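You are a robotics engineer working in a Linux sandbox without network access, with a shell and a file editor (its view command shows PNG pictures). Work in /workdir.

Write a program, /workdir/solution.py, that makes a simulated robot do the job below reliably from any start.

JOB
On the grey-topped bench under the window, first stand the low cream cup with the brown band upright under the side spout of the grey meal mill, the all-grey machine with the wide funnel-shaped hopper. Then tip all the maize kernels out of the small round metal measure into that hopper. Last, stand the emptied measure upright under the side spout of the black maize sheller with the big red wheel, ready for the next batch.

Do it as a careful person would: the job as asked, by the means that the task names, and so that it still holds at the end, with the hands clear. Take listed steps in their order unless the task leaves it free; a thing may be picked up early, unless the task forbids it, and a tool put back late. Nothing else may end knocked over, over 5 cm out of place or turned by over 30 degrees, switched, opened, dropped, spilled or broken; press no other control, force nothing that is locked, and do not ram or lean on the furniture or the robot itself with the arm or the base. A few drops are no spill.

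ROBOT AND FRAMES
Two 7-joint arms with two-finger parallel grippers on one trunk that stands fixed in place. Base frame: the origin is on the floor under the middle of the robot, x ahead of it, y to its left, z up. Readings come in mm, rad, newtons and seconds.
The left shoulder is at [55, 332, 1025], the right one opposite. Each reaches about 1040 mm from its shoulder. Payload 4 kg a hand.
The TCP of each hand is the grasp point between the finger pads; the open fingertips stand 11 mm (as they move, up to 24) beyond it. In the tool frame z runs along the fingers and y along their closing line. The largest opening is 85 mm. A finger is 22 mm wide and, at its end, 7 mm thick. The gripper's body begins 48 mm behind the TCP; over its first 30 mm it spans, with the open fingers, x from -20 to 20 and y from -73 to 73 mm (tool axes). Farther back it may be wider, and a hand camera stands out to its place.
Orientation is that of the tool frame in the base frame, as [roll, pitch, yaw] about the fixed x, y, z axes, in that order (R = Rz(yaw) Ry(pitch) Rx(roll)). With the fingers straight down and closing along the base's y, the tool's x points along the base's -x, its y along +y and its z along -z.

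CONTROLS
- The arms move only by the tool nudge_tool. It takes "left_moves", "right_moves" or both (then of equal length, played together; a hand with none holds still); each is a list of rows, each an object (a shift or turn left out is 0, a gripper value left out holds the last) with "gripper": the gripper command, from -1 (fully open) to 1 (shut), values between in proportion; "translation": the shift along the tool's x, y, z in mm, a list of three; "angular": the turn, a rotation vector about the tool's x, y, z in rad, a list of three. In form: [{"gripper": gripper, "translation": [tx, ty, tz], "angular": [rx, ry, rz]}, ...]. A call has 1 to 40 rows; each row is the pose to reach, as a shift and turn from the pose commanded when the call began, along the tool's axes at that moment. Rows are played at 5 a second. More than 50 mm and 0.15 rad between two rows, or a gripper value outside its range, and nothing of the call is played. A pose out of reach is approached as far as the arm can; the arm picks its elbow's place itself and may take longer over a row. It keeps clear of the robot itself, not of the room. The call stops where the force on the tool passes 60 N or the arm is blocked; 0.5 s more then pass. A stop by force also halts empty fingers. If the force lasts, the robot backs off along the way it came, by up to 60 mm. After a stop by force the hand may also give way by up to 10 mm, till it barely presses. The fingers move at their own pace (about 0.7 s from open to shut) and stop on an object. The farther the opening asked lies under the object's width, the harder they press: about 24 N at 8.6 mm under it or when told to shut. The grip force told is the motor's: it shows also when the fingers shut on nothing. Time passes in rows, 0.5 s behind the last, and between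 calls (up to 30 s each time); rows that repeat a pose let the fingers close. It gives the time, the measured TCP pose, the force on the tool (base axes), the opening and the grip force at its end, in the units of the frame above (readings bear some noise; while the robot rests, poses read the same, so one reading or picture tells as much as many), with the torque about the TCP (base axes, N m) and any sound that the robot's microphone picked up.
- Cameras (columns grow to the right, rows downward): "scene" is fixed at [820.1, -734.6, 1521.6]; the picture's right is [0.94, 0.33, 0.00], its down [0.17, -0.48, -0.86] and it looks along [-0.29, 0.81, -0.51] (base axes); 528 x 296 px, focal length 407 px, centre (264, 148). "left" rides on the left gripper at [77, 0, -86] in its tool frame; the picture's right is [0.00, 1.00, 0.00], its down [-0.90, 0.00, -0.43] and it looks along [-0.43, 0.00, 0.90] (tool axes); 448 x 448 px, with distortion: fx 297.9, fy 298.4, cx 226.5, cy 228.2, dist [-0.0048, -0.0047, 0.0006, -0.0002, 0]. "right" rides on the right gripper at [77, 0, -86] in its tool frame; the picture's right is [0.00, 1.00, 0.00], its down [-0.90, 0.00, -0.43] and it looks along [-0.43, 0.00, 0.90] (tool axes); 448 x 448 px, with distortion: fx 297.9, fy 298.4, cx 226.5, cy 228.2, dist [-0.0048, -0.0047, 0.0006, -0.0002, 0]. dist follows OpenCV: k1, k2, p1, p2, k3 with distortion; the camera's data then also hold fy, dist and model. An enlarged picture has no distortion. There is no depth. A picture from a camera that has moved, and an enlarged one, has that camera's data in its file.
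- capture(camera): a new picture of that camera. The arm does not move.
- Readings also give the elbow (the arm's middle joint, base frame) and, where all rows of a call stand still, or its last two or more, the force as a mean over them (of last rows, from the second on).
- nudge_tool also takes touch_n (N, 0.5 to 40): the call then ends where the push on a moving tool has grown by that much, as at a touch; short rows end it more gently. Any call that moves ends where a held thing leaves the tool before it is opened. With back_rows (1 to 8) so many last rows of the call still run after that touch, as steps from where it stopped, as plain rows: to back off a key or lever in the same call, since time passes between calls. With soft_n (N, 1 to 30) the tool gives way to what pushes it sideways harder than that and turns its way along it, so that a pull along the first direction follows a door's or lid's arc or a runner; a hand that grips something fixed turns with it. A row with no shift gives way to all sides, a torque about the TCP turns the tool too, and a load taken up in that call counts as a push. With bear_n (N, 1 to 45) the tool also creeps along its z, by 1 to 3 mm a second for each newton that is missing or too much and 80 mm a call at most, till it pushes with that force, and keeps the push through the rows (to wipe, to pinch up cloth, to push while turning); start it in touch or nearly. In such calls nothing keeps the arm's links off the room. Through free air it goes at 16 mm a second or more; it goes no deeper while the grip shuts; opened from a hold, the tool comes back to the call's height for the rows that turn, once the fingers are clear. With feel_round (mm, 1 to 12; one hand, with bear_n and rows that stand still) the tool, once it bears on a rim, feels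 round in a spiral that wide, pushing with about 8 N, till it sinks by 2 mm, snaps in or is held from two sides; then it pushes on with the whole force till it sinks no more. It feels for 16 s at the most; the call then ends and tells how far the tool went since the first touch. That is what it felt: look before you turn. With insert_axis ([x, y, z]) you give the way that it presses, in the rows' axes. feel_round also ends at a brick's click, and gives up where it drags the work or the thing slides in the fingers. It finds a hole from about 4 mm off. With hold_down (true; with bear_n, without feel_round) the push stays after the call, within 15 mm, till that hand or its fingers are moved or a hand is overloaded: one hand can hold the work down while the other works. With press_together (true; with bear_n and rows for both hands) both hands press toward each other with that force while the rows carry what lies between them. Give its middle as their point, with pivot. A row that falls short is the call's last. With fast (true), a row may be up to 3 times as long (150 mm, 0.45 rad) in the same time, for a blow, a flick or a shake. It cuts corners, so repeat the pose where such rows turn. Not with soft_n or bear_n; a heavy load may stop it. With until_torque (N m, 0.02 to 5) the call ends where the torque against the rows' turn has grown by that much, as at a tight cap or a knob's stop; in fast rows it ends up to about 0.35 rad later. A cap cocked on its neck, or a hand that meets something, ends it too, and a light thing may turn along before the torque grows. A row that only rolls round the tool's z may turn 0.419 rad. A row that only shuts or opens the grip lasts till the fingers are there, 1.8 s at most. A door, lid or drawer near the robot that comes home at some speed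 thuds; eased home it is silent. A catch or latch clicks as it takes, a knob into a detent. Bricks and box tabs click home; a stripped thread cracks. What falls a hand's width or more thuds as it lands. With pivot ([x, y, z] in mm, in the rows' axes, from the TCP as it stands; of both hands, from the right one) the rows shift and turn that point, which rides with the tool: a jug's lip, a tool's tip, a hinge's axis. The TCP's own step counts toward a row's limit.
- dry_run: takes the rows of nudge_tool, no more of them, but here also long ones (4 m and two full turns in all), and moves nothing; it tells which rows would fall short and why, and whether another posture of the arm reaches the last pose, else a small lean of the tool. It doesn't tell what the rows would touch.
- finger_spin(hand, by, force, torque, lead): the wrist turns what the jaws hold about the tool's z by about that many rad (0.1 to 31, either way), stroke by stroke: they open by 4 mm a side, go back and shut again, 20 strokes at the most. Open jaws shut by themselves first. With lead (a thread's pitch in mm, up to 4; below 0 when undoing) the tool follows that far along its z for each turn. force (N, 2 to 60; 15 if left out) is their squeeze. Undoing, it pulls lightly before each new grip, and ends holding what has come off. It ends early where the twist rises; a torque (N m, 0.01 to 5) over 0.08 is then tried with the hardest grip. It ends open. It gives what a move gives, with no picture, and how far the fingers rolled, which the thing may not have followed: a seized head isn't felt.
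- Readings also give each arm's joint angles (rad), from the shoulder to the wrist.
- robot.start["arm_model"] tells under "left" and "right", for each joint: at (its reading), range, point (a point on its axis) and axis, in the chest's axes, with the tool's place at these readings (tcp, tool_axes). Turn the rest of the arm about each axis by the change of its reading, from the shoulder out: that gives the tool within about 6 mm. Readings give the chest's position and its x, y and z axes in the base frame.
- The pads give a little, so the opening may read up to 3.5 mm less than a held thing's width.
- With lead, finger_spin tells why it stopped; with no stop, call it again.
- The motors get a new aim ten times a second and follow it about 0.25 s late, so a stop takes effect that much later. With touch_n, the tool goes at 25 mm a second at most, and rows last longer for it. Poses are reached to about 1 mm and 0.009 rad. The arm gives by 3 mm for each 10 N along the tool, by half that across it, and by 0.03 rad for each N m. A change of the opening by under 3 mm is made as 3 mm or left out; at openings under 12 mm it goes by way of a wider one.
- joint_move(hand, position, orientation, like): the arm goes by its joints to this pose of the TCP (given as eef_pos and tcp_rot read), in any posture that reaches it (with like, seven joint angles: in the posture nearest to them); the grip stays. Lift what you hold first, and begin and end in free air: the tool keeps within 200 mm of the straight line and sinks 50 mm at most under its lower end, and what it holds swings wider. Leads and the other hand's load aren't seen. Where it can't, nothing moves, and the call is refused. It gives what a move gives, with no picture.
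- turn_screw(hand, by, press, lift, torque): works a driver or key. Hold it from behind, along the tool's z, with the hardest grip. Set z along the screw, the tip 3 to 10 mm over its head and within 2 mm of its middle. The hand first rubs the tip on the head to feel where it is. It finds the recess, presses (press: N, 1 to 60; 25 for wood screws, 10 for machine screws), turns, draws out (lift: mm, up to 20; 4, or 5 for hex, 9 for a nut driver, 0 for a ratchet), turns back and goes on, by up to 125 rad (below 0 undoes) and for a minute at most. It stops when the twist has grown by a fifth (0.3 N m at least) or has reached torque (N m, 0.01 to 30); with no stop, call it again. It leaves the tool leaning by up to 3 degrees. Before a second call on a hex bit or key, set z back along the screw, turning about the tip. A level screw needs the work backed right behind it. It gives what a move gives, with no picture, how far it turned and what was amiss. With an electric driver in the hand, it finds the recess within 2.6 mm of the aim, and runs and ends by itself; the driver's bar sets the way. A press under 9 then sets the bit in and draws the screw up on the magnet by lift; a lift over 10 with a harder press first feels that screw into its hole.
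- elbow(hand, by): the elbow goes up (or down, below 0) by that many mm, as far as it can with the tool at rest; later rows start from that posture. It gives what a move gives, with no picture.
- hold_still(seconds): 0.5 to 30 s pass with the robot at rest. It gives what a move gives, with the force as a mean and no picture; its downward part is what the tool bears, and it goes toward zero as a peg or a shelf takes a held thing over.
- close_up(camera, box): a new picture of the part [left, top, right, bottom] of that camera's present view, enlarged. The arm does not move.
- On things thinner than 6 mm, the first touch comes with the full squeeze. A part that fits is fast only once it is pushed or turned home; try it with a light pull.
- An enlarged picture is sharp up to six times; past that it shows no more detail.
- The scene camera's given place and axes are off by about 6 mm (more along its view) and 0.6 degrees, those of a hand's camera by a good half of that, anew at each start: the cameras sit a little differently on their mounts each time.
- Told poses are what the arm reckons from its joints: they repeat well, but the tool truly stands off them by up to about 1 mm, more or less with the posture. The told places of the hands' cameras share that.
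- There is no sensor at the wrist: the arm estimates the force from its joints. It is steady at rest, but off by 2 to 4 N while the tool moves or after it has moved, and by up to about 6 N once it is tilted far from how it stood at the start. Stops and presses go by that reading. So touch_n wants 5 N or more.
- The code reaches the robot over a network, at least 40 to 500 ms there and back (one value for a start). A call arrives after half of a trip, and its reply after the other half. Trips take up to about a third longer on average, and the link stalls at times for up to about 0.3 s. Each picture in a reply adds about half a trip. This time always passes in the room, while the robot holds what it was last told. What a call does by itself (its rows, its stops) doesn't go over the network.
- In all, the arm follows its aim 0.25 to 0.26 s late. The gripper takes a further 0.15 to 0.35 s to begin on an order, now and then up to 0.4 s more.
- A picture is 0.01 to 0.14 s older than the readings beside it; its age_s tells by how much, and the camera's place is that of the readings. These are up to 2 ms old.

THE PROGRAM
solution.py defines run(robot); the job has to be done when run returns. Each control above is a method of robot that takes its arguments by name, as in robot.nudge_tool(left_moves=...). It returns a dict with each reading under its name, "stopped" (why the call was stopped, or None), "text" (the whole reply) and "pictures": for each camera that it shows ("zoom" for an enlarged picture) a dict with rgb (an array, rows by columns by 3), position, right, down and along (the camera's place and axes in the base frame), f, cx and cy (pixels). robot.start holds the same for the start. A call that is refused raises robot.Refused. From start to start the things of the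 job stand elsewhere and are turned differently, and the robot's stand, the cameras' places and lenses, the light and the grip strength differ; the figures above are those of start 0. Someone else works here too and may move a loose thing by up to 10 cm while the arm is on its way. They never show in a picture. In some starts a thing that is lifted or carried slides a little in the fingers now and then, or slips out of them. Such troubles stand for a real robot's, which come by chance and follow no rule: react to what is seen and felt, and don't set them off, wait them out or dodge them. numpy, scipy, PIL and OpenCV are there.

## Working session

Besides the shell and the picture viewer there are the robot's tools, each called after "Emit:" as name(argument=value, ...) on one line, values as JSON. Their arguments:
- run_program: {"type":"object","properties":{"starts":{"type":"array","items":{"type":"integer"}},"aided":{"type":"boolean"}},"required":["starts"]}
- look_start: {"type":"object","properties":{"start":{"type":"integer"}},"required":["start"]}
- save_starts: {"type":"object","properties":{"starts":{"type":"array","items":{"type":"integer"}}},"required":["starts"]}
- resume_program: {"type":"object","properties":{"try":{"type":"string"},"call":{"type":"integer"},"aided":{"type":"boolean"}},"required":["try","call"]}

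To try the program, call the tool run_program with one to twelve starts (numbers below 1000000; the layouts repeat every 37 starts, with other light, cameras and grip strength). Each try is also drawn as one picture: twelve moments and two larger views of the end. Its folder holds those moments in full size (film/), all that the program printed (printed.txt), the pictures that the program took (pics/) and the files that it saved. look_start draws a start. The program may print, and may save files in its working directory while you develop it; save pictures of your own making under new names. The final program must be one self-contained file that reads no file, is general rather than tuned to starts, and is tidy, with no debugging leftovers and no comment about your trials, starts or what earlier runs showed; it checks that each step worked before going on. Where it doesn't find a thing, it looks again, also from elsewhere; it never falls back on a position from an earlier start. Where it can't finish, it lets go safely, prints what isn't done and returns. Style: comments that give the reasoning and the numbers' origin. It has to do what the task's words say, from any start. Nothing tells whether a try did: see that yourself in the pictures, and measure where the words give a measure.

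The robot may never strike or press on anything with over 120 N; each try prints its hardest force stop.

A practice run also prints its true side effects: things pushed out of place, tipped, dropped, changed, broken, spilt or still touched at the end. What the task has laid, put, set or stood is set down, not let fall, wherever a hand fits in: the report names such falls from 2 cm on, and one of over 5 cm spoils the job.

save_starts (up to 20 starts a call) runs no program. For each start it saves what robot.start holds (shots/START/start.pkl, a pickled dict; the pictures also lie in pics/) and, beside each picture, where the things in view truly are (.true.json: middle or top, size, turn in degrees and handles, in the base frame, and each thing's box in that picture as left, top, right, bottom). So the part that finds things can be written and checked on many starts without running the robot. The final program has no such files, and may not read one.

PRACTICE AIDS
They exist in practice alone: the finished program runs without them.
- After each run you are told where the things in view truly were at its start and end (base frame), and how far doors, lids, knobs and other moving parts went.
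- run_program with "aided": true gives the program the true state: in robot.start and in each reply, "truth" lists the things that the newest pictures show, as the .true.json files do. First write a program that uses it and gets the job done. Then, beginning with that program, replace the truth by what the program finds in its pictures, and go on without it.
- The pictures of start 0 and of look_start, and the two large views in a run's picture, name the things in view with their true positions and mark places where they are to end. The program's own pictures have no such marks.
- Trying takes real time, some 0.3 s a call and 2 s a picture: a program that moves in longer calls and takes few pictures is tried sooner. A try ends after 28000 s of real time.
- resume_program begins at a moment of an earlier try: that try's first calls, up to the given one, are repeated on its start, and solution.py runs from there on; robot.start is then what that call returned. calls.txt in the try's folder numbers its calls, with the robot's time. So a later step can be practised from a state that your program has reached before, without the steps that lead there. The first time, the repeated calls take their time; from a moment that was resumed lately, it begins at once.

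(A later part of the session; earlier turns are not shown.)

Emit:
run_program(starts=[0,3,4,6,7,9,10,11])

```text
start 0: the program crashed; ended at 0 s after 0 calls; force stops 0; side effects: none; picture: runs/013_start0/film.png
truly, at the start (base frame, mm): cider cup middle [913.0, 289.0, 829.0], turned -67.0 degrees; meal mill cup spot top [650.0, 32.0, 800.0], turned -90.0 degrees; maize measure middle [739.0, 434.0, 835.0], turned 61.0 degrees; meal mill hopper middle [650.0, 150.0, 1029.0], turned -90.0 degrees; sheller cup spot top [650.0, 400.0, 800.0], turned -90.0 degrees; sheller crank middle [588.0, 540.0, 945.0], turned to -0.0 degrees (shut 0.0, open 360.0); meal mill crank middle [545.0, 150.0, 875.0], turned to 0.0 degrees (shut 0.0, open 360.0); sausage filler crank middle [528.0, -150.0, 862.0], turned to 0.0 degrees (shut 0.0, open 360.0); egg middle [528.0, -610.0, 824.0], turned -13.0 degrees
truly, at the end (base frame, mm): cider cup middle [913.0, 289.0, 829.0], turned -67.0 degrees; meal mill cup spot top [650.0, 32.0, 800.0], turned -90.0 degrees; maize measure middle [739.0, 434.0, 835.0], turned 61.0 degrees; meal mill hopper middle [650.0, 150.0, 1029.0], turned -90.0 degrees; sheller cup spot top [650.0, 400.0, 800.0], turned -90.0 degrees; sheller crank middle [588.0, 540.0, 945.0], turned to -0.0 degrees (shut 0.0, open 360.0); meal mill crank middle [545.0, 150.0, 875.0], turned to 0.0 degrees (shut 0.0, open 360.0); sausage filler crank middle [528.0, -150.0, 862.0], turned to 0.0 degrees (shut 0.0, open 360.0); egg middle [528.0, -610.0, 824.0], turned -13.0 degrees
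truly, parts that move: sheller crank turns from 0 (shut) to 360 (open) degrees: -0 at the start, -0 to -0 on the way, -0 at the end; meal mill crank turns from 0 (shut) to 360 (open) degrees: 0 at the start, 0 to 0 on the way, 0 at the end; sausage filler crank turns from 0 (shut) to 360 (open) degrees: 0 at the start, 0 to 0 on the way, 0 at the end
Traceback (most recent call last):
  File "solution.py", line 1351, in run
    job, setbacks, checked = Job(robot), 0, False
                             ~~~^^^^^^^
  File "solution.py", line 1022, in __init__
    self.arms = {hand: Arm(robot, hand) for hand in ('left', 'right')}
                       ~~~^^^^^^^^^^^^^
  File "solution.py", line 962, in __init__
    self.read(robot.start)
    ~~~~~~~~~^^^^^^^^^^^^^
  File "solution.py", line 1383, in g
    t=_time.time(); r=f(self,*a,**k); after(self,a,r,_time.time()-t); return r
                                      ~~~~~^^^^^^^^^^^^^^^^^^^^^^^^^
  File "solution.py", line 1398, in _w
    if s.hold is not None and abs(s.opening-_W[0])>0.6: _p('    w',_W[0],'>',s.opening,'z',round(s.held_at()[2]-800))
       ^^^^^^
AttributeError: 'Arm' object has no attribute 'hold'

start 3: the program crashed; ended at 0 s after 0 calls; force stops 0; side effects: none; picture: runs/013_start3/film.png
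truly, at the start (base frame, mm): cider cup middle [874.0, -539.0, 829.0], turned -9.0 degrees; meal mill cup spot top [482.0, -437.0, 800.0], turned -135.0 degrees; maize measure middle [806.0, -273.0, 835.0], turned 101.0 degrees; meal mill hopper middle [566.0, -354.0, 1029.0], turned -135.0 degrees; sheller cup spot top [742.0, -177.0, 800.0], turned -135.0 degrees; meal mill crank middle [491.0, -279.0, 875.0], turned to 0.0 degrees (shut 0.0, open 360.0); sausage filler crank middle [267.0, -479.0, 862.0], turned to 0.0 degrees (shut 0.0, open 360.0)
truly, at the end (base frame, mm): cider cup middle [874.0, -539.0, 829.0], turned -9.0 degrees; meal mill cup spot top [482.0, -437.0, 800.0], turned -135.0 degrees; maize measure middle [806.0, -273.0, 835.0], turned 101.0 degrees; meal mill hopper middle [566.0, -354.0, 1029.0], turned -135.0 degrees; sheller cup spot top [742.0, -177.0, 800.0], turned -135.0 degrees; meal mill crank middle [491.0, -279.0, 875.0], turned to 0.0 degrees (shut 0.0, open 360.0); sausage filler crank middle [267.0, -479.0, 862.0], turned to 0.0 degrees (shut 0.0, open 360.0)
truly, parts that move: meal mill crank turns from 0 (shut) to 360 (open) degrees: 0 at the start, 0 to 0 on the way, 0 at the end; sausage filler crank turns from 0 (shut) to 360 (open) degrees: 0 at the start, 0 to 0 on the way, 0 at the end
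Traceback (most recent call last):
  File "solution.py", line 1351, in run
    job, setbacks, checked = Job(robot), 0, False
                             ~~~^^^^^^^
  File "solution.py", line 1022, in __init__
    self.arms = {hand: Arm(robot, hand) for hand in ('left', 'right')}
                       ~~~^^^^^^^^^^^^^
  File "solution.py", line 962, in __init__
    self.read(robot.start)
    ~~~~~~~~~^^^^^^^^^^^^^
  File "solution.py", line 1383, in g
    t=_time.time(); r=f(self,*a,**k); after(self,a,r,_time.time()-t); return r
                                      ~~~~~^^^^^^^^^^^^^^^^^^^^^^^^^
  File "solution.py", line 1398, in _w
    if s.hold is not None and abs(s.opening-_W[0])>0.6: _p('    w',_W[0],'>',s.opening,'z',round(s.held_at()[2]-800))
       ^^^^^^
AttributeError: 'Arm' object has no attribute 'hold'

start 4: the program crashed; ended at 0 s after 0 calls; force stops 0; side effects: none; picture: runs/013_start4/film.png
truly, at the start (base frame, mm): cider cup middle [853.0, -574.0, 829.0], turned 5.0 degrees; meal mill cup spot top [482.0, -437.0, 800.0], turned -135.0 degrees; maize measure middle [790.0, -274.0, 835.0], turned -28.0 degrees; meal mill hopper middle [566.0, -354.0, 1029.0], turned -135.0 degrees; sheller cup spot top [742.0, -177.0, 800.0], turned -135.0 degrees; meal mill crank middle [491.0, -279.0, 875.0], turned to 0.0 degrees (shut 0.0, open 360.0); sausage filler crank middle [267.0, -479.0, 862.0], turned to 0.0 degrees (shut 0.0, open 360.0)
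truly, at the end (base frame, mm): cider cup middle [853.0, -574.0, 829.0], turned 5.0 degrees; meal mill cup spot top [482.0, -437.0, 800.0], turned -135.0 degrees; maize measure middle [790.0, -274.0, 835.0], turned -28.0 degrees; meal mill hopper middle [566.0, -354.0, 1029.0], turned -135.0 degrees; sheller cup spot top [742.0, -177.0, 800.0], turned -135.0 degrees; meal mill crank middle [491.0, -279.0, 875.0], turned to 0.0 degrees (shut 0.0, open 360.0); sausage filler crank middle [267.0, -479.0, 862.0], turned to 0.0 degrees (shut 0.0, open 360.0)
truly, parts that move: meal mill crank turns from 0 (shut) to 360 (open) degrees: 0 at the start, 0 to 0 on the way, 0 at the end; sausage filler crank turns from 0 (shut) to 360 (open) degrees: 0 at the start, 0 to 0 on the way, 0 at the end
Traceback (most recent call last):
  File "solution.py", line 1351, in run
    job, setbacks, checked = Job(robot), 0, False
                             ~~~^^^^^^^
  File "solution.py", line 1022, in __init__
    self.arms = {hand: Arm(robot, hand) for hand in ('left', 'right')}
                       ~~~^^^^^^^^^^^^^
  File "solution.py", line 962, in __init__
    self.read(robot.start)
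    ~~~~~~~~~^^^^^^^^^^^^^
  File "solution.py", line 1383, in g
    t=_time.time(); r=f(self,*a,**k); after(self,a,r,_time.time()-t); return r
                                      ~~~~~^^^^^^^^^^^^^^^^^^^^^^^^^
  File "solution.py", line 1398, in _w
    if s.hold is not None and abs(s.opening-_W[0])>0.6: _p('    w',_W[0],'>',s.opening,'z',round(s.held_at()[2]-800))
       ^^^^^^
AttributeError: 'Arm' object has no attribute 'hold'

start 6: the program crashed; ended at 0 s after 0 calls; force stops 0; side effects: none; picture: runs/013_start6/film.png
truly, at the start (base frame, mm): cider cup middle [821.0, -499.0, 829.0], turned -24.0 degrees; meal mill cup spot top [482.0, -437.0, 800.0], turned -135.0 degrees; maize measure middle [816.0, -287.0, 835.0], turned 68.0 degrees; meal mill hopper middle [566.0, -354.0, 1029.0], turned -135.0 degrees; sheller cup spot top [742.0, -177.0, 800.0], turned -135.0 degrees; meal mill crank middle [491.0, -279.0, 875.0], turned to 0.0 degrees (shut 0.0, open 360.0); sausage filler crank middle [267.0, -479.0, 862.0], turned to 0.0 degrees (shut 0.0, open 360.0)
truly, at the end (base frame, mm): cider cup middle [821.0, -499.0, 829.0], turned -24.0 degrees; meal mill cup spot top [482.0, -437.0, 800.0], turned -135.0 degrees; maize measure middle [816.0, -287.0, 835.0], turned 68.0 degrees; meal mill hopper middle [566.0, -354.0, 1029.0], turned -135.0 degrees; sheller cup spot top [742.0, -177.0, 800.0], turned -135.0 degrees; meal mill crank middle [491.0, -279.0, 875.0], turned to 0.0 degrees (shut 0.0, open 360.0); sausage filler crank middle [267.0, -479.0, 862.0], turned to 0.0 degrees (shut 0.0, open 360.0)
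truly, parts that move: meal mill crank turns from 0 (shut) to 360 (open) degrees: 0 at the start, 0 to 0 on the way, 0 at the end; sausage filler crank turns from 0 (shut) to 360 (open) degrees: 0 at the start, 0 to 0 on the way, 0 at the end
Traceback (most recent call last):
  File "solution.py", line 1351, in run
    job, setbacks, checked = Job(robot), 0, False
                             ~~~^^^^^^^
  File "solution.py", line 1022, in __init__
    self.arms = {hand: Arm(robot, hand) for hand in ('left', 'right')}
                       ~~~^^^^^^^^^^^^^
  File "solution.py", line 962, in __init__
    self.read(robot.start)
    ~~~~~~~~~^^^^^^^^^^^^^
  File "solution.py", line 1383, in g
    t=_time.time(); r=f(self,*a,**k); after(self,a,r,_time.time()-t); return r
                                      ~~~~~^^^^^^^^^^^^^^^^^^^^^^^^^
  File "solution.py", line 1398, in _w
    if s.hold is not None and abs(s.opening-_W[0])>0.6: _p('    w',_W[0],'>',s.opening,'z',round(s.held_at()[2]-800))
       ^^^^^^
AttributeError: 'Arm' object has no attribute 'hold'

start 7: the program crashed; ended at 0 s after 0 calls; force stops 0; side effects: none; picture: runs/013_start7/film.png
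truly, at the start (base frame, mm): cider cup middle [800.0, 247.0, 829.0], turned -107.0 degrees; meal mill cup spot top [650.0, -68.0, 800.0], turned -90.0 degrees; maize measure middle [789.0, 439.0, 835.0], turned -61.0 degrees; meal mill hopper middle [650.0, 50.0, 1029.0], turned -90.0 degrees; sheller cup spot top [650.0, 300.0, 800.0], turned -90.0 degrees; sheller crank middle [588.0, 440.0, 945.0], turned to -0.0 degrees (shut 0.0, open 360.0); sausage filler crank middle [528.0, -250.0, 862.0], turned to 0.0 degrees (shut 0.0, open 360.0); meal mill crank middle [545.0, 50.0, 875.0], turned to 0.0 degrees (shut 0.0, open 360.0)
truly, at the end (base frame, mm): cider cup middle [800.0, 247.0, 829.0], turned -107.0 degrees; meal mill cup spot top [650.0, -68.0, 800.0], turned -90.0 degrees; maize measure middle [789.0, 439.0, 835.0], turned -61.0 degrees; meal mill hopper middle [650.0, 50.0, 1029.0], turned -90.0 degrees; sheller cup spot top [650.0, 300.0, 800.0], turned -90.0 degrees; sheller crank middle [588.0, 440.0, 945.0], turned to -0.0 degrees (shut 0.0, open 360.0); sausage filler crank middle [528.0, -250.0, 862.0], turned to 0.0 degrees (shut 0.0, open 360.0); meal mill crank middle [545.0, 50.0, 875.0], turned to 0.0 degrees (shut 0.0, open 360.0)
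truly, parts that move: sheller crank turns from 0 (shut) to 360 (open) degrees: -0 at the start, -0 to -0 on the way, -0 at the end; sausage filler crank turns from 0 (shut) to 360 (open) degrees: 0 at the start, 0 to 0 on the way, 0 at the end; meal mill crank turns from 0 (shut) to 360 (open) degrees: 0 at the start, 0 to 0 on the way, 0 at the end
Traceback (most recent call last):
  File "solution.py", line 1351, in run
    job, setbacks, checked = Job(robot), 0, False
                             ~~~^^^^^^^
  File "solution.py", line 1022, in __init__
    self.arms = {hand: Arm(robot, hand) for hand in ('left', 'right')}
                       ~~~^^^^^^^^^^^^^
  File "solution.py", line 962, in __init__
    self.read(robot.start)
    ~~~~~~~~~^^^^^^^^^^^^^
  File "solution.py", line 1383, in g
    t=_time.time(); r=f(self,*a,**k); after(self,a,r,_time.time()-t); return r
                                      ~~~~~^^^^^^^^^^^^^^^^^^^^^^^^^
  File "solution.py", line 1398, in _w
    if s.hold is not None and abs(s.opening-_W[0])>0.6: _p('    w',_W[0],'>',s.opening,'z',round(s.held_at()[2]-800))
       ^^^^^^
AttributeError: 'Arm' object has no attribute 'hold'

start 9: the program crashed; ended at 0 s after 0 calls; force stops 0; side effects: none; picture: runs/013_start9/film.png
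truly, at the start (base frame, mm): cider cup middle [763.0, 60.0, 829.0], turned -40.0 degrees; meal mill cup spot top [650.0, -168.0, 800.0], turned -90.0 degrees; maize measure middle [967.0, 88.0, 835.0], turned -71.0 degrees; meal mill hopper middle [650.0, -50.0, 1029.0], turned -90.0 degrees; sheller cup spot top [650.0, 200.0, 800.0], turned -90.0 degrees; sheller crank middle [588.0, 340.0, 945.0], turned to -0.0 degrees (shut 0.0, open 360.0); sausage filler crank middle [528.0, -350.0, 862.0], turned to 0.0 degrees (shut 0.0, open 360.0); meal mill crank middle [545.0, -50.0, 875.0], turned to 0.0 degrees (shut 0.0, open 360.0)
truly, at the end (base frame, mm): cider cup middle [763.0, 60.0, 829.0], turned -40.0 degrees; meal mill cup spot top [650.0, -168.0, 800.0], turned -90.0 degrees; maize measure middle [967.0, 88.0, 835.0], turned -71.0 degrees; meal mill hopper middle [650.0, -50.0, 1029.0], turned -90.0 degrees; sheller cup spot top [650.0, 200.0, 800.0], turned -90.0 degrees; sheller crank middle [588.0, 340.0, 945.0], turned to -0.0 degrees (shut 0.0, open 360.0); sausage filler crank middle [528.0, -350.0, 862.0], turned to 0.0 degrees (shut 0.0, open 360.0); meal mill crank middle [545.0, -50.0, 875.0], turned to 0.0 degrees (shut 0.0, open 360.0)
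truly, parts that move: sheller crank turns from 0 (shut) to 360 (open) degrees: -0 at the start, -0 to -0 on the way, -0 at the end; sausage filler crank turns from 0 (shut) to 360 (open) degrees: 0 at the start, 0 to 0 on the way, 0 at the end; meal mill crank turns from 0 (shut) to 360 (open) degrees: 0 at the start, 0 to 0 on the way, 0 at the end
Traceback (most recent call last):
  File "solution.py", line 1351, in run
    job, setbacks, checked = Job(robot), 0, False
                             ~~~^^^^^^^
  File "solution.py", line 1022, in __init__
    self.arms = {hand: Arm(robot, hand) for hand in ('left', 'right')}
                       ~~~^^^^^^^^^^^^^
  File "solution.py", line 962, in __init__
    self.read(robot.start)
    ~~~~~~~~~^^^^^^^^^^^^^
  File "solution.py", line 1383, in g
    t=_time.time(); r=f(self,*a,**k); after(self,a,r,_time.time()-t); return r
                                      ~~~~~^^^^^^^^^^^^^^^^^^^^^^^^^
  File "solution.py", line 1398, in _w
    if s.hold is not None and abs(s.opening-_W[0])>0.6: _p('    w',_W[0],'>',s.opening,'z',round(s.held_at()[2]-800))
       ^^^^^^
AttributeError: 'Arm' object has no attribute 'hold'

start 10: the program crashed; ended at 0 s after 0 calls; force stops 0; side effects: none; picture: runs/013_start10/film.png
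truly, at the start (base frame, mm): cider cup middle [948.0, -52.0, 829.0], turned -170.0 degrees; meal mill cup spot top [650.0, -268.0, 800.0], turned -90.0 degrees; maize measure middle [785.0, 6.0, 835.0], turned -102.0 degrees; meal mill hopper middle [650.0, -150.0, 1029.0], turned -90.0 degrees; sheller cup spot top [650.0, 100.0, 800.0], turned -90.0 degrees; sheller crank middle [588.0, 240.0, 945.0], turned to -0.0 degrees (shut 0.0, open 360.0); sausage filler crank middle [528.0, -450.0, 862.0], turned to 0.0 degrees (shut 0.0, open 360.0); meal mill crank middle [545.0, -150.0, 875.0], turned to 0.0 degrees (shut 0.0, open 360.0)
truly, at the end (base frame, mm): cider cup middle [948.0, -52.0, 829.0], turned -170.0 degrees; meal mill cup spot top [650.0, -268.0, 800.0], turned -90.0 degrees; maize measure middle [785.0, 6.0, 835.0], turned -102.0 degrees; meal mill hopper middle [650.0, -150.0, 1029.0], turned -90.0 degrees; sheller cup spot top [650.0, 100.0, 800.0], turned -90.0 degrees; sheller crank middle [588.0, 240.0, 945.0], turned to -0.0 degrees (shut 0.0, open 360.0); sausage filler crank middle [528.0, -450.0, 862.0], turned to 0.0 degrees (shut 0.0, open 360.0); meal mill crank middle [545.0, -150.0, 875.0], turned to 0.0 degrees (shut 0.0, open 360.0)
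truly, parts that move: sheller crank turns from 0 (shut) to 360 (open) degrees: -0 at the start, -0 to -0 on the way, -0 at the end; sausage filler crank turns from 0 (shut) to 360 (open) degrees: 0 at the start, 0 to 0 on the way, 0 at the end; meal mill crank turns from 0 (shut) to 360 (open) degrees: 0 at the start, 0 to 0 on the way, 0 at the end
Traceback (most recent call last):
  File "solution.py", line 1351, in run
    job, setbacks, checked = Job(robot), 0, False
                             ~~~^^^^^^^
  File "solution.py", line 1022, in __init__
    self.arms = {hand: Arm(robot, hand) for hand in ('left', 'right')}
                       ~~~^^^^^^^^^^^^^
  File "solution.py", line 962, in __init__
    self.read(robot.start)
    ~~~~~~~~~^^^^^^^^^^^^^
  File "solution.py", line 1383, in g
    t=_time.time(); r=f(self,*a,**k); after(self,a,r,_time.time()-t); return r
                                      ~~~~~^^^^^^^^^^^^^^^^^^^^^^^^^
  File "solution.py", line 1398, in _w
    if s.hold is not None and abs(s.opening-_W[0])>0.6: _p('    w',_W[0],'>',s.opening,'z',round(s.held_at()[2]-800))
       ^^^^^^
AttributeError: 'Arm' object has no attribute 'hold'

start 11: the program crashed; ended at 0 s after 0 calls; force stops 0; side effects: none; picture: runs/013_start11/film.png
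truly, at the start (base frame, mm): cider cup middle [824.0, -463.0, 829.0], turned 138.0 degrees; meal mill cup spot top [482.0, -437.0, 800.0], turned -135.0 degrees; maize measure middle [887.0, -328.0, 835.0], turned -150.0 degrees; meal mill hopper middle [566.0, -354.0, 1029.0], turned -135.0 degrees; sheller cup spot top [742.0, -177.0, 800.0], turned -135.0 degrees; meal mill crank middle [491.0, -279.0, 875.0], turned to 0.0 degrees (shut 0.0, open 360.0); sausage filler crank middle [267.0, -479.0, 862.0], turned to 0.0 degrees (shut 0.0, open 360.0)
truly, at the end (base frame, mm): cider cup middle [824.0, -463.0, 829.0], turned 138.0 degrees; meal mill cup spot top [482.0, -437.0, 800.0], turned -135.0 degrees; maize measure middle [887.0, -328.0, 835.0], turned -150.0 degrees; meal mill hopper middle [566.0, -354.0, 1029.0], turned -135.0 degrees; sheller cup spot top [742.0, -177.0, 800.0], turned -135.0 degrees; meal mill crank middle [491.0, -279.0, 875.0], turned to 0.0 degrees (shut 0.0, open 360.0); sausage filler crank middle [267.0, -479.0, 862.0], turned to 0.0 degrees (shut 0.0, open 360.0)
truly, parts that move: meal mill crank turns from 0 (shut) to 360 (open) degrees: 0 at the start, 0 to 0 on the way, 0 at the end; sausage filler crank turns from 0 (shut) to 360 (open) degrees: 0 at the start, 0 to 0 on the way, 0 at the end
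Traceback (most recent call last):
  File "solution.py", line 1351, in run
    job, setbacks, checked = Job(robot), 0, False
                             ~~~^^^^^^^
  File "solution.py", line 1022, in __init__
    self.arms = {hand: Arm(robot, hand) for hand in ('left', 'right')}
                       ~~~^^^^^^^^^^^^^
  File "solution.py", line 962, in __init__
    self.read(robot.start)
    ~~~~~~~~~^^^^^^^^^^^^^
  File "solution.py", line 1383, in g
    t=_time.time(); r=f(self,*a,**k); after(self,a,r,_time.time()-t); return r
                                      ~~~~~^^^^^^^^^^^^^^^^^^^^^^^^^
  File "solution.py", line 1398, in _w
    if s.hold is not None and abs(s.opening-_W[0])>0.6: _p('    w',_W[0],'>',s.opening,'z',round(s.held_at()[2]-800))
       ^^^^^^
AttributeError: 'Arm' object has no attribute 'hold'
```

```bash
cd /workdir/dev; sed -i 's/if s.held and s.foot\[s.held\[1\]\]\[2\]+d\[2\]<799:/if s.held and d[2]<-.1 and s.foot[s.held[1]][2]+d[2]<799:/' sim.py; time timeout 570 python3 sim.py
```

```text
0  cpu24 T196 z[209, 367] l 57 43; meas l 20 to [170, 125] 50; meas l 48 60
1  cpu24 T201 z[340, 367] l 49 23; meas l 20 to [170, 125] 48; meas l 70 58
2  cpu16 T167 z[81, 367] l 63 45; meas l 56 67
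3  cpu13 T138 z[95, 367] r 57 41; meas r 63 66
4  cpu13 T145 z[19, 367] r 57 42; meas r 70 66
5  cpu13 T165 z[322, 367] l 57 40; meas l 70 63
6  cpu16 T160 z[280, 367] r 63 40; meas r 63 62
7  cpu13 T188 z[92, 367] l 70 21; meas l 48 52
8  cpu14 T176 z[330, 367] l 70 30; meas l 70 65
9  cpu16 T176 z[199, 367] l 63 45; meas l 56 65
10  cpu20 T229 z[158, 367] r 63 37; meas r 70 58
11  cpu11 T152 z[39, 367] r 63 52; meas r 63 65
12  cpu14 T173 z[329, 367] l 57 32; meas l 56 57
13  cpu13 T176 z[316, 367] l 63 26; meas l 56 54
14  cpu11 T139 z[18, 367] r 57 53; meas r 56 64
15  cpu12 T155 z[18, 367] r 63 53; meas r 70 66
16  cpu28 T269 z[205, 367] r 63 42; meas l 20 to [170, 125] 40; meas l 56 59
17  cpu20 T159 z[92, 367] l 63 44; meas l 56 67
18  cpu11 T138 z[18, 367] r 57 47; meas r 70 65
19  cpu11 T134 z[23, 367] r 57 51; meas r 63 65
20  cpu34 T222 z[217, 409] r 70 7; meas r 70 59
21  cpu13 T171 z[141, 367] l 63 46; meas l 48 44
22  cpu12 T185 z[134, 367] l 57 47; meas l 56 58
23  cpu19 T234 z[308, 367] r 70 5; meas r 70 58
24  cpu24 T249 z[273, 367] l 36 to [170, 60] 49; r 57 43; meas l 70 38
25  cpu14 T184 z[159, 367] l 57 32; meas l 56 40
26  cpu15 T183 z[109, 367] l 63 40; meas l 56 55
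27  cpu13 T154 z[132, 367] r 49 35; meas r 70 69
28  cpu14 T171 z[130, 367] l 49 35; meas l 56 58
29  cpu48 T272 z[367, 243] meas r 35 to [170, -5] 49; l 57 36; meas r 56 61
30  cpu11 T172 z[28, 367] l 49 34; meas l 56 54
31  cpu19 T177 z[299, 367] l 63 46; meas l 63 63
32  cpu27 T173 z[272, 367] l 57 41; meas l 56 60
33  cpu14 T163 z[310, 367] l 57 41; meas l 56 65
34  cpu13 T169 z[150, 367] l 57 25; meas l 56 61
35  cpu15 T185 z[150, 367] l 63 43; meas l 56 57
36  cpu13 T160 z[188, 367] l 57 42; meas l 48 62
real	5m47.088s
user	11m21.470s
sys	0m2.096s
```

Emit:
run_program(starts=[0,7,20,23,8,24,29,6])

```text
start 0: the program ran to its end; ended at 198 s after 112 calls; force stops 0; side effects: none; picture: runs/014_start0/film.png
truly, at the start (base frame, mm): cider cup middle [913.0, 289.0, 829.0], turned -67.0 degrees; meal mill cup spot top [650.0, 32.0, 800.0], turned -90.0 degrees; maize measure middle [739.0, 434.0, 835.0], turned 61.0 degrees; meal mill hopper middle [650.0, 150.0, 1029.0], turned -90.0 degrees; sheller cup spot top [650.0, 400.0, 800.0], turned -90.0 degrees; sheller crank middle [588.0, 540.0, 945.0], turned to -0.0 degrees (shut 0.0, open 360.0); meal mill crank middle [545.0, 150.0, 875.0], turned to 0.0 degrees (shut 0.0, open 360.0); sausage filler crank middle [528.0, -150.0, 862.0], turned to 0.0 degrees (shut 0.0, open 360.0); egg middle [528.0, -610.0, 824.0], turned -13.0 degrees
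truly, at the end (base frame, mm): cider cup middle [661.0, 24.0, 829.0], turned -33.0 degrees; meal mill cup spot top [650.0, 32.0, 800.0], turned -90.0 degrees; maize measure middle [650.0, 395.0, 835.0], turned 29.0 degrees; meal mill hopper middle [650.0, 150.0, 1029.0], turned -90.0 degrees; sheller cup spot top [650.0, 400.0, 800.0], turned -90.0 degrees; sheller crank middle [588.0, 540.0, 945.0], turned to -0.0 degrees (shut 0.0, open 360.0); meal mill crank middle [545.0, 150.0, 875.0], turned to 0.0 degrees (shut 0.0, open 360.0); sausage filler crank middle [528.0, -150.0, 862.0], turned to 0.0 degrees (shut 0.0, open 360.0); egg middle [528.0, -610.0, 824.0], turned -13.0 degrees
truly, parts that move: sheller crank turns from 0 (shut) to 360 (open) degrees: -0 at the start, -0 to -0 on the way, -0 at the end; meal mill crank turns from 0 (shut) to 360 (open) degrees: 0 at the start, 0 to 0 on the way, 0 at the end; sausage filler crank turns from 0 (shut) to 360 (open) degrees: 0 at the start, 0 to 0 on the way, 0 at the end
  24 survey left [6.521e+02 1.494e+02 1.000e-01] [-1.  -3.4  4.8] {'measure': ([89, 281], None), 'cup': ([256, 150], -66)} []
  24 choose cup left lean 57 to [0, -118] val 43 3s
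  46   hold [-2  0  6] 
  62   hold [-2  0  6] unseen
  69 placed {'measure': ([89, 281], None), 'cup': ([-5, -118], -31)} []
  69 choose measure left lean 20 to [170, 125] val 50 11s
  92   hold [1 1 3] 
 104 placed {'measure': ([169, 126], None), 'cup': ([-5, -118], -31)} []
 104 choose measure left lean 48 to [0, 250] val 60 6s
 122   hold [ 2 -1  3] 
 128   hold [3 1 7] 
 164   hold [4 0 5] unseen
 170 placed {'measure': ([-3, 247], None), 'cup': ([-5, -118], -31)} []
 177 search {'measure': ([-3, 247], None), 'cup': ([-5, -118], -33)} ['measure']
 183 search {'measure': ([-2, 246], None), 'cup': ([-5, -118], -33)} []
The job is done.

start 7: the program ran to its end; ended at 195 s after 100 calls; force stops 0; side effects: none; picture: runs/014_start7/film.png
truly, at the start (base frame, mm): cider cup middle [800.0, 247.0, 829.0], turned -107.0 degrees; meal mill cup spot top [650.0, -68.0, 800.0], turned -90.0 degrees; maize measure middle [789.0, 439.0, 835.0], turned -61.0 degrees; meal mill hopper middle [650.0, 50.0, 1029.0], turned -90.0 degrees; sheller cup spot top [650.0, 300.0, 800.0], turned -90.0 degrees; sheller crank middle [588.0, 440.0, 945.0], turned to -0.0 degrees (shut 0.0, open 360.0); sausage filler crank middle [528.0, -250.0, 862.0], turned to 0.0 degrees (shut 0.0, open 360.0); meal mill crank middle [545.0, 50.0, 875.0], turned to 0.0 degrees (shut 0.0, open 360.0)
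truly, at the end (base frame, mm): cider cup middle [646.0, -80.0, 829.0], turned -103.0 degrees; maize measure middle [649.0, 302.0, 835.0], turned -85.0 degrees; meal mill hopper middle [650.0, 50.0, 1029.0], turned -90.0 degrees; sheller cup spot top [650.0, 300.0, 800.0], turned -90.0 degrees; sheller crank middle [588.0, 440.0, 945.0], turned to -0.0 degrees (shut 0.0, open 360.0); sausage filler crank middle [528.0, -250.0, 862.0], turned to 0.0 degrees (shut 0.0, open 360.0); meal mill crank middle [545.0, 50.0, 875.0], turned to 0.0 degrees (shut 0.0, open 360.0)
truly, parts that move: sheller crank turns from 0 (shut) to 360 (open) degrees: -0 at the start, -0 to -0 on the way, -0 at the end; sausage filler crank turns from 0 (shut) to 360 (open) degrees: 0 at the start, 0 to 0 on the way, 0 at the end; meal mill crank turns from 0 (shut) to 360 (open) degrees: 0 at the start, 0 to 0 on the way, 0 at the end; separator milk cock turns from 0 (shut) to 30 (open) degrees: -0 at the start, -0 to -0 on the way, -0 at the end
  33 survey left [ 6.484e+02  5.060e+01 -1.000e-01] [ 0.7  2.1 -1.9] {'cup': ([151, 209], -104), 'measure': ([138, 386], None)} []
  33 choose cup left lean 70 to [0, -118] val 20 5s
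  60     w 9.2 > 8.1 z 17
  60   hold [2 1 6] 
  74   hold [-1  1  9] 
  82 placed {'cup': ([-1, -118], -109), 'measure': ([138, 386], None)} []
  82 choose measure left lean 48 to [0, 250] val 53 4s
 109   hold [ 1  0 -4] 
 115   hold [ 7  3 -1] 
 144   hold [ 7  1 11] 
 154   hold [ 1  0 -3] 
 162 placed {'cup': ([-1, -118], -109), 'measure': ([0, 251], None)} []
 174 search {'cup': ([-1, -119], -101), 'measure': ([0, 251], None)} ['measure']
 182 search {'cup': ([-1, -119], -101), 'measure': ([-1, 250], None)} []
The job is done.

start 20: the program ran to its end; ended at 364 s after 162 calls; force stops 0; side effects: none; picture: runs/014_start20/film.png
truly, at the start (base frame, mm): cider cup middle [998.0, -29.0, 829.0], turned 180.0 degrees; meal mill cup spot top [650.0, -268.0, 800.0], turned -90.0 degrees; maize measure middle [724.0, 17.0, 835.0], turned 111.0 degrees; meal mill hopper middle [650.0, -150.0, 1029.0], turned -90.0 degrees; sheller cup spot top [650.0, 100.0, 800.0], turned -90.0 degrees; sheller crank middle [588.0, 240.0, 945.0], turned to -0.0 degrees (shut 0.0, open 360.0); sausage filler crank middle [528.0, -450.0, 862.0], turned to 0.0 degrees (shut 0.0, open 360.0); meal mill crank middle [545.0, -150.0, 875.0], turned to 0.0 degrees (shut 0.0, open 360.0)
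truly, at the end (base frame, mm): cider cup middle [642.0, -262.0, 829.0], turned 153.0 degrees; meal mill cup spot top [650.0, -268.0, 800.0], turned -90.0 degrees; maize measure middle [650.0, 104.0, 835.0], turned 127.0 degrees; meal mill hopper middle [650.0, -150.0, 1029.0], turned -90.0 degrees; sheller cup spot top [650.0, 100.0, 800.0], turned -90.0 degrees; sheller crank middle [588.0, 240.0, 945.0], turned to -0.0 degrees (shut 0.0, open 360.0); sausage filler crank middle [528.0, -450.0, 862.0], turned to 0.0 degrees (shut 0.0, open 360.0); meal mill crank middle [545.0, -150.0, 875.0], turned to 0.0 degrees (shut 0.0, open 360.0)
truly, parts that move: sheller crank turns from 0 (shut) to 360 (open) degrees: -0 at the start, -0 to -0 on the way, -0 at the end; sausage filler crank turns from 0 (shut) to 360 (open) degrees: 0 at the start, 0 to 0 on the way, 0 at the end; meal mill crank turns from 0 (shut) to 360 (open) degrees: 0 at the start, 0 to 0 on the way, 0 at the end; separator milk cock turns from 0 (shut) to 30 (open) degrees: -0 at the start, -0 to -0 on the way, -0 at the end
  30 survey left [ 647.5 -150.6  359.6] [ 1.2 -0.8  1.2] {'measure': ([76, 167], None), 'cup': ([361, 123], -179)} []
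  30 choose measure right lean 48 to [170, -70] val 54 61s
 109 survey right [ 649.2 -150.   359.9] [-1.4  0.3  4.2] {'measure': ([75, 166], None), 'cup': ([360, 121], -179)} []
Setback: it found no way there; nothing moved.
Setback: it found no way there; nothing moved.
Setback: it found no way there; nothing moved.
 186 placed {'measure': ([168, -71], None), 'cup': ([360, 121], -179)} []
 186 choose cup right lean 70 to [0, -118] val 9 7s
 217     w 9.6 > 8.4 z 17
 217   hold [-1 -1  7] 
 232     w 8.4 > 3.9 z 241
 239   hold [-1  0 12] 
 247 placed {'measure': ([168, -71], None), 'cup': ([5, -119], 170)} []
 247 choose measure right lean 56 to [0, 250] val 62 5s
 279     w 9.3 > 6.0 z 242
 283   hold [-1  0  5] 
 311     w 6.0 > 4.8 z 306
 311   hold [ 0 -2 10] 
 327   hold [-3  0 15] 
 334 placed {'measure': ([1, 255], None), 'cup': ([5, -119], 170)} []
 346 search {'measure': ([1, 255], None), 'cup': ([4, -119], 153)} ['measure']
 355 search {'measure': ([2, 252], None), 'cup': ([4, -119], 153)} []
The job is done.

start 23: the program ran to its end; ended at 269 s after 136 calls; force stops 0; side effects: none; picture: runs/014_start23/film.png
truly, at the start (base frame, mm): cider cup middle [1006.0, -58.0, 829.0], turned 70.0 degrees; meal mill cup spot top [700.0, -318.0, 800.0], turned -90.0 degrees; maize measure middle [828.0, 2.0, 835.0], turned -99.0 degrees; meal mill hopper middle [700.0, -200.0, 1029.0], turned -90.0 degrees; sheller cup spot top [700.0, 50.0, 800.0], turned -90.0 degrees; sheller crank middle [638.0, 190.0, 945.0], turned to -0.0 degrees (shut 0.0, open 360.0); meal mill crank middle [595.0, -200.0, 875.0], turned to 0.0 degrees (shut 0.0, open 360.0); sausage filler crank middle [578.0, -500.0, 862.0], turned to 0.0 degrees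 (shut 0.0, open 360.0)
truly, at the end (base frame, mm): cider cup middle [687.0, -309.0, 829.0], turned 136.0 degrees; meal mill cup spot top [700.0, -318.0, 800.0], turned -90.0 degrees; maize measure middle [704.0, 56.0, 835.0], turned -92.0 degrees; meal mill hopper middle [700.0, -200.0, 1029.0], turned -90.0 degrees; sheller cup spot top [700.0, 50.0, 800.0], turned -90.0 degrees; sheller crank middle [638.0, 190.0, 945.0], turned to -0.0 degrees (shut 0.0, open 360.0); meal mill crank middle [595.0, -200.0, 875.0], turned to 0.0 degrees (shut 0.0, open 360.0); sausage filler crank middle [578.0, -500.0, 862.0], turned to 0.0 degrees (shut 0.0, open 360.0)
truly, parts that move: sheller crank turns from 0 (shut) to 360 (open) degrees: -0 at the start, -0 to -0 on the way, -0 at the end; meal mill crank turns from 0 (shut) to 360 (open) degrees: 0 at the start, 0 to 0 on the way, 0 at the end; sausage filler crank turns from 0 (shut) to 360 (open) degrees: 0 at the start, 0 to 0 on the way, 0 at the end
  26 survey left [ 699.7 -199.6  359.9] [-1.2 -0.8 10.7] {'cup': ([305, 130], 75), 'measure': ([129, 201], None)} []
  26 choose cup right lean 57 to [235, 60] val 30 14s
  72 survey right [ 700.6 -199.2  360. ] [0.8 3.7 3.2] {'cup': ([304, 129], 74), 'measure': ([129, 201], None)} []
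  91   hold [ 3 -1  0] 
  98     w 9.1 > 7.6 z 154
 105     w 7.6 > 6.1 z 44
 106   hold [-1  1  7] 
 113 placed {'cup': ([235, 64], 129), 'measure': ([129, 201], None)} []
 113 choose cup right lean 57 to [0, -118] val 32 4s
 132   hold [-1 -2  4] 
 158 placed {'cup': ([-4, -120], 154), 'measure': ([129, 201], None)} []
 158 choose measure right lean 70 to [0, 250] val 60 5s
 182     w 12.7 > 8.4 z 18
 182   hold [4 1 7] 
 211     w 8.4 > 7.6 z 336
 227     w 7.6 > 6.5 z 18
 227   hold [ 6 -1 14] 
 234 placed {'cup': ([-4, -120], 154), 'measure': ([6, 257], None)} []
 243 search {'cup': ([-4, -118], 137), 'measure': ([6, 257], None)} ['measure']
 252 search {'cup': ([-4, -118], 137), 'measure': ([4, 256], None)} []
The job is done.

start 8: the program ran to its end; ended at 201 s after 102 calls; force stops 0; side effects: none; picture: runs/014_start8/film.png
truly, at the start (base frame, mm): cider cup middle [794.0, 240.0, 829.0], turned 144.0 degrees; meal mill cup spot top [700.0, -118.0, 800.0], turned -90.0 degrees; maize measure middle [955.0, 186.0, 835.0], turned 69.0 degrees; meal mill hopper middle [700.0, 0.0, 1029.0], turned -90.0 degrees; sheller cup spot top [700.0, 250.0, 800.0], turned -90.0 degrees; sheller crank middle [638.0, 390.0, 945.0], turned to -0.0 degrees (shut 0.0, open 360.0); sausage filler crank middle [578.0, -300.0, 862.0], turned to 0.0 degrees (shut 0.0, open 360.0)
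truly, at the end (base frame, mm): cider cup middle [689.0, -111.0, 829.0], turned 149.0 degrees; meal mill cup spot top [700.0, -118.0, 800.0], turned -90.0 degrees; maize measure middle [707.0, 255.0, 835.0], turned 111.0 degrees; meal mill hopper middle [700.0, 0.0, 1029.0], turned -90.0 degrees; sheller crank middle [638.0, 390.0, 945.0], turned to -0.0 degrees (shut 0.0, open 360.0); sausage filler crank middle [578.0, -300.0, 862.0], turned to 0.0 degrees (shut 0.0, open 360.0)
truly, parts that move: sheller crank turns from 0 (shut) to 360 (open) degrees: -0 at the start, -0 to -0 on the way, -0 at the end; sausage filler crank turns from 0 (shut) to 360 (open) degrees: 0 at the start, 0 to 0 on the way, 0 at the end; meal mill crank turns from 0 (shut) to 360 (open) degrees: 0 at the start, 0 to 0 on the way, 0 at the end; separator milk cock turns from 0 (shut) to 30 (open) degrees: -0 at the start, -0 to -0 on the way, -0 at the end; separator crank turns from 0 (shut) to 360 (open) degrees: 0 at the start, 0 to 0 on the way, 0 at the end
  27 survey left [ 6.948e+02 -9.000e-01 -4.000e-01] [-3.   0.4 -5.1] {'cup': ([104, 231], 144), 'measure': ([257, 184], None)} []
  27 choose cup left lean 70 to [0, -118] val 34 4s
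  54   hold [-2 -2  4] 
  63     w 8.5 > 6.9 z 301
  66     w 6.9 > 5.5 z 283
  77   hold [-2 -2  4] unseen
  86 placed {'cup': ([-4, -120], 139), 'measure': ([257, 184], None)} []
  86 choose measure left lean 63 to [0, 250] val 64 5s
 110   hold [-1 -1 -3] 
 120     w 7.1 > 6.4 z 310
 120   hold [ 1  2 -9] 
 150   hold [ 0 -3  2] 
 153     w 5.5 > 3.7 z 308
 159   hold [-2  0  6] 
 166 placed {'cup': ([-4, -120], 139), 'measure': ([5, 253], None)} []
 172 search {'cup': ([-2, -116], 150), 'measure': ([5, 253], None)} ['measure']
 179 search {'cup': ([-2, -116], 150), 'measure': ([8, 253], None)} []
The job is done.

start 24: the program ran to its end; ended at 310 s after 147 calls; force stops 1, the hardest at 60 N; side effects: none; picture: runs/014_start24/film.png
truly, at the start (base frame, mm): cider cup middle [963.0, 153.0, 829.0], turned 83.0 degrees; meal mill cup spot top [650.0, -168.0, 800.0], turned -90.0 degrees; maize measure middle [769.0, 202.0, 835.0], turned 8.0 degrees; meal mill hopper middle [650.0, -50.0, 1029.0], turned -90.0 degrees; sheller cup spot top [650.0, 200.0, 800.0], turned -90.0 degrees; sheller crank middle [588.0, 340.0, 945.0], turned to -0.0 degrees (shut 0.0, open 360.0); sausage filler crank middle [528.0, -350.0, 862.0], turned to 0.0 degrees (shut 0.0, open 360.0); meal mill crank middle [545.0, -50.0, 875.0], turned to 0.0 degrees (shut 0.0, open 360.0)
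truly, at the end (base frame, mm): cider cup middle [664.0, -165.0, 829.0], turned -17.0 degrees; meal mill cup spot top [650.0, -168.0, 800.0], turned -90.0 degrees; maize measure middle [653.0, 204.0, 835.0], turned 21.0 degrees; meal mill hopper middle [650.0, -50.0, 1029.0], turned -90.0 degrees; sheller crank middle [588.0, 340.0, 945.0], turned to -0.0 degrees (shut 0.0, open 360.0); sausage filler crank middle [528.0, -350.0, 862.0], turned to 0.0 degrees (shut 0.0, open 360.0); meal mill crank middle [545.0, -50.0, 875.0], turned to 0.0 degrees (shut 0.0, open 360.0)
truly, parts that move: sheller crank turns from 0 (shut) to 360 (open) degrees: -0 at the start, -0 to -0 on the way, -0 at the end; sausage filler crank turns from 0 (shut) to 360 (open) degrees: 0 at the start, 0 to 0 on the way, 0 at the end; meal mill crank turns from 0 (shut) to 360 (open) degrees: 0 at the start, 0 to 0 on the way, 0 at the end
  33 survey left [649.3 -49.3   0. ] [-1.1  1.5  3.8] {'cup': ([317, 188], 86), 'measure': ([123, 250], None)} []
  33 choose cup left lean 49 to [170, 60] val 45 18s
  70   hold [2 1 3] 
  84 placed {'cup': ([173, 60], 41), 'measure': ([123, 250], None)} []
  84 choose cup right lean 57 to [0, -118] val 43 10s
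 134 survey right [ 6.508e+02 -4.840e+01 -2.000e-01] [ 0.8 -2.  -0.2] {'cup': ([171, 60], 42), 'measure': ([120, 249], None)} []
 161     w 9.3 > 7.1 z 18
 161   hold [-11   4   9] 
Setback: stopped (right hand): the force on the tool passed its limit at 60 N (the readings are from after the stop); the commanded pose is now the measured one.
 191   hold [-11   4   9] unseen
 199 placed {'cup': ([0, -115], -2), 'measure': ([120, 249], None)} []
 199 choose measure right lean 63 to [0, 250] val 42 8s
 225     w 10.5 > 9.3 z 18
 236     w 9.3 > 8.1 z 332
 288 placed {'cup': ([0, -115], -2), 'measure': ([2, 251], None)} []
 299 search {'cup': ([1, -115], -17), 'measure': ([1, 253], None)} []
The job is done.

start 29: the program ran to its end; ended at 332 s after 162 calls; force stops 0; side effects: none; picture: runs/014_start29/film.png
truly, at the start (base frame, mm): cider cup middle [994.0, 27.0, 829.0], turned -2.0 degrees; meal mill cup spot top [700.0, -218.0, 800.0], turned -90.0 degrees; maize measure middle [811.0, 66.0, 835.0], turned 104.0 degrees; meal mill hopper middle [700.0, -100.0, 1029.0], turned -90.0 degrees; sheller cup spot top [700.0, 150.0, 800.0], turned -90.0 degrees; sheller crank middle [638.0, 290.0, 945.0], turned to -0.0 degrees (shut 0.0, open 360.0); sausage filler crank middle [578.0, -400.0, 862.0], turned to 0.0 degrees (shut 0.0, open 360.0); meal mill crank middle [595.0, -100.0, 875.0], turned to 0.0 degrees (shut 0.0, open 360.0)
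truly, at the end (base frame, mm): cider cup middle [711.0, -211.0, 829.0], turned 14.0 degrees; meal mill cup spot top [700.0, -218.0, 800.0], turned -90.0 degrees; maize measure middle [701.0, 154.0, 835.0], turned 141.0 degrees; meal mill hopper middle [700.0, -100.0, 1029.0], turned -90.0 degrees; sheller crank middle [638.0, 290.0, 945.0], turned to -0.0 degrees (shut 0.0, open 360.0); sausage filler crank middle [578.0, -400.0, 862.0], turned to 0.0 degrees (shut 0.0, open 360.0); meal mill crank middle [595.0, -100.0, 875.0], turned to 0.0 degrees (shut 0.0, open 360.0)
truly, parts that move: sheller crank turns from 0 (shut) to 360 (open) degrees: -0 at the start, -0 to -0 on the way, -0 at the end; sausage filler crank turns from 0 (shut) to 360 (open) degrees: 0 at the start, 0 to 0 on the way, 0 at the end; meal mill crank turns from 0 (shut) to 360 (open) degrees: 0 at the start, 0 to 0 on the way, 0 at the end; separator milk cock turns from 0 (shut) to 30 (open) degrees: -0 at the start, -0 to -0 on the way, -0 at the end
  29 survey left [ 6.988e+02 -9.820e+01 -4.000e-01] [ 1.3 -0.1 -3.5] {'measure': ([111, 166], None), 'cup': ([280, 128], -2)} []
  29 choose measure right lean 35 to [170, -5] val 49 34s
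 104 survey right [ 6.967e+02 -9.820e+01 -4.000e-01] [-1.7  3.8  0.1] {'measure': ([113, 167], None), 'cup': ([282, 128], -2)} []
 122   hold [-2 -4 -1] 
 128     w 8.0 > 7.2 z 289
 134     w 7.2 > 6.4 z 18
 134   hold [ 0 -4  2] 
 140 placed {'measure': ([174, -5], None), 'cup': ([282, 128], -2)} []
 140 choose cup left lean 57 to [0, -118] val 37 14s
 188     w 7.6 > 5.6 z 212
 201   hold [-3  0  0] 
 207 placed {'measure': ([174, -5], None), 'cup': ([1, -116], 7)} []
 207 choose measure right lean 56 to [0, 250] val 63 5s
 245   hold [ 0 -4  0] 
 247     w 9.2 > 0.0 z 61
Setback: the measure has slipped out of the fingers.
 253 search {'measure': ([203, -26], None), 'cup': ([1, -116], 7)} []
 253 choose measure right lean 56 to [0, 250] val 69 6s
 283     w 8.8 > 8.0 z 339
 298   hold [ 5 -4  2] 
 301     w 7.6 > 6.4 z 312
 307     w 6.4 > 5.2 z 29
 308   hold [ 1 -6  2] 
 314 placed {'measure': ([-1, 253], None), 'cup': ([1, -116], 7)} []
 323 search {'measure': ([1, 254], None), 'cup': ([0, -115], 15)} []
The job is done.

start 6: the program ran to its end; ended at 173 s after 97 calls; force stops 0; side effects: none; picture: runs/014_start6/film.png
truly, at the start (base frame, mm): cider cup middle [821.0, -499.0, 829.0], turned -24.0 degrees; meal mill cup spot top [482.0, -437.0, 800.0], turned -135.0 degrees; maize measure middle [816.0, -287.0, 835.0], turned 68.0 degrees; meal mill hopper middle [566.0, -354.0, 1029.0], turned -135.0 degrees; sheller cup spot top [742.0, -177.0, 800.0], turned -135.0 degrees; meal mill crank middle [491.0, -279.0, 875.0], turned to 0.0 degrees (shut 0.0, open 360.0); sausage filler crank middle [267.0, -479.0, 862.0], turned to 0.0 degrees (shut 0.0, open 360.0)
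truly, at the end (base frame, mm): cider cup middle [481.0, -444.0, 829.0], turned -89.0 degrees; meal mill cup spot top [482.0, -437.0, 800.0], turned -135.0 degrees; maize measure middle [744.0, -176.0, 835.0], turned 95.0 degrees; meal mill hopper middle [566.0, -354.0, 1029.0], turned -135.0 degrees; meal mill crank middle [491.0, -279.0, 875.0], turned to 0.0 degrees (shut 0.0, open 360.0); sausage filler crank middle [267.0, -479.0, 862.0], turned to 0.0 degrees (shut 0.0, open 360.0)
truly, parts that move: meal mill crank turns from 0 (shut) to 360 (open) degrees: 0 at the start, 0 to 0 on the way, 0 at the end; sausage filler crank turns from 0 (shut) to 360 (open) degrees: 0 at the start, 0 to 0 on the way, 0 at the end; sheller crank turns from 0 (shut) to 360 (open) degrees: -0 at the start, -0 to -0 on the way, -0 at the end
  30 survey right [ 567.7 -352.6  314.5] [ 0.7 -0.3  3.6] {'cup': ([271, 72], 21), 'measure': ([131, 224], None)} []
  30 choose cup right lean 63 to [0, -118] val 40 8s
  74   hold [-3 -2  5] 
  80 placed {'cup': ([-2, -118], -43), 'measure': ([131, 224], None)} []
  80 choose measure right lean 63 to [0, 250] val 62 7s
 149 placed {'cup': ([-2, -118], -43), 'measure': ([0, 250], None)} []
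 158 search {'cup': ([-1, -119], -44), 'measure': ([0, 250], None)} ['measure']
 164 search {'cup': ([-1, -119], -44), 'measure': ([1, 248], None)} []
The job is done.
```

```bash
cd /workdir/runs/014_start24; awk '$2>140 && $2<200' calls.txt | tr '\n' ';'; echo; ls pics/*.png | xargs -n1 basename | tr '\n' ' '; ls film; cd ../014_start20;  awk '$2>105 && $2<190' calls.txt | tr '\n' ';'; cat printed.txt | head -8
```

```text
54 142.8 s joint_move;55 145.9 s joint_move;56 148.4 s joint_move;57 150.6 s joint_move;58 152.9 s joint_move;59 153.3 s capture;60 154.7 s nudge_tool;61 157.8 s nudge_tool;62 159.6 s nudge_tool;63 161.1 s nudge_tool;64 161.5 s capture;65 163.6 s joint_move;66 166.0 s joint_move;67 167.4 s joint_move;68 168.6 s joint_move;69 169.7 s joint_move;70 170.8 s joint_move;71 172.0 s joint_move;72 173.1 s joint_move;73 174.3 s joint_move;74 175.4 s joint_move;75 176.5 s joint_move;76 177.7 s joint_move;77 178.9 s joint_move;78 180.1 s joint_move;79 181.5 s joint_move;80 182.5 s nudge_tool;81 184.4 s joint_move;82 186.0 s joint_move;83 187.4 s joint_move;84 188.6 s joint_move;85 189.9 s joint_move;86 191.2 s joint_move;87 191.6 s capture;88 193.0 s nudge_tool;89 195.7 s nudge_tool;90 197.4 s nudge_tool;91 199.3 s nudge_tool;92 199.6 s capture;
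000_left.png 000_right.png 000_scene.png 001_scene.png 010_left.png 020_left.png 027_left.png 033_left.png 038_left.png 045_left.png 060_right.png 068_right.png 078_right.png 084_right.png 110_right.png 116_right.png 122_right.png 128_right.png 135_right.png 154_right.png 155_right.png 163_right.png 168_right.png 174_right.png 00_0s.png
01_14s.png
02_33s.png
03_67s.png
04_85s.png
05_110s.png
06_140s.png
07_167s.png
08_197s.png
09_236s.png
10_277s.png
11_310s.png
32 105.4 s joint_move;33 107.5 s joint_move;34 109.4 s nudge_tool;35 109.7 s capture;36 112.3 s nudge_tool;37 115.7 s joint_move;38 118.7 s joint_move;39 121.8 s joint_move;40 123.0 s joint_move;41 123.4 s capture;42 124.7 s nudge_tool;43 127.8 s nudge_tool;44 129.5 s nudge_tool;45 130.7 s nudge_tool;46 131.1 s capture;47 135.4 s joint_move;48 137.3 s joint_move;49 138.8 s nudge_tool;50 143.0 s joint_move;51 145.3 s joint_move;52 148.0 s joint_move;53 150.5 s joint_move;54 151.9 s nudge_tool;55 153.9 s nudge_tool;56 161.1 s joint_move;57 165.1 s joint_move;58 177.8 s joint_move;59 178.2 s capture;60 179.6 s nudge_tool;61 182.0 s nudge_tool;62 183.5 s nudge_tool;63 186.1 s nudge_tool;64 186.4 s capture;  30 survey left [ 647.5 -150.6  359.6] [ 1.2 -0.8  1.2] {'measure': ([76, 167], None), 'cup': ([361, 123], -179)} []
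  30 choose measure right lean 48 to [170, -70] val 54 61s
 109 survey right [ 649.2 -150.   359.9] [-1.4  0.3  4.2] {'measure': ([75, 166], None), 'cup': ([360, 121], -179)} []
Setback: it found no way there; nothing moved.
Setback: it found no way there; nothing moved.
Setback: it found no way there; nothing moved.
 186 placed {'measure': ([168, -71], None), 'cup': ([360, 121], -179)} []
 186 choose cup right lean 70 to [0, -118] val 9 7s
```

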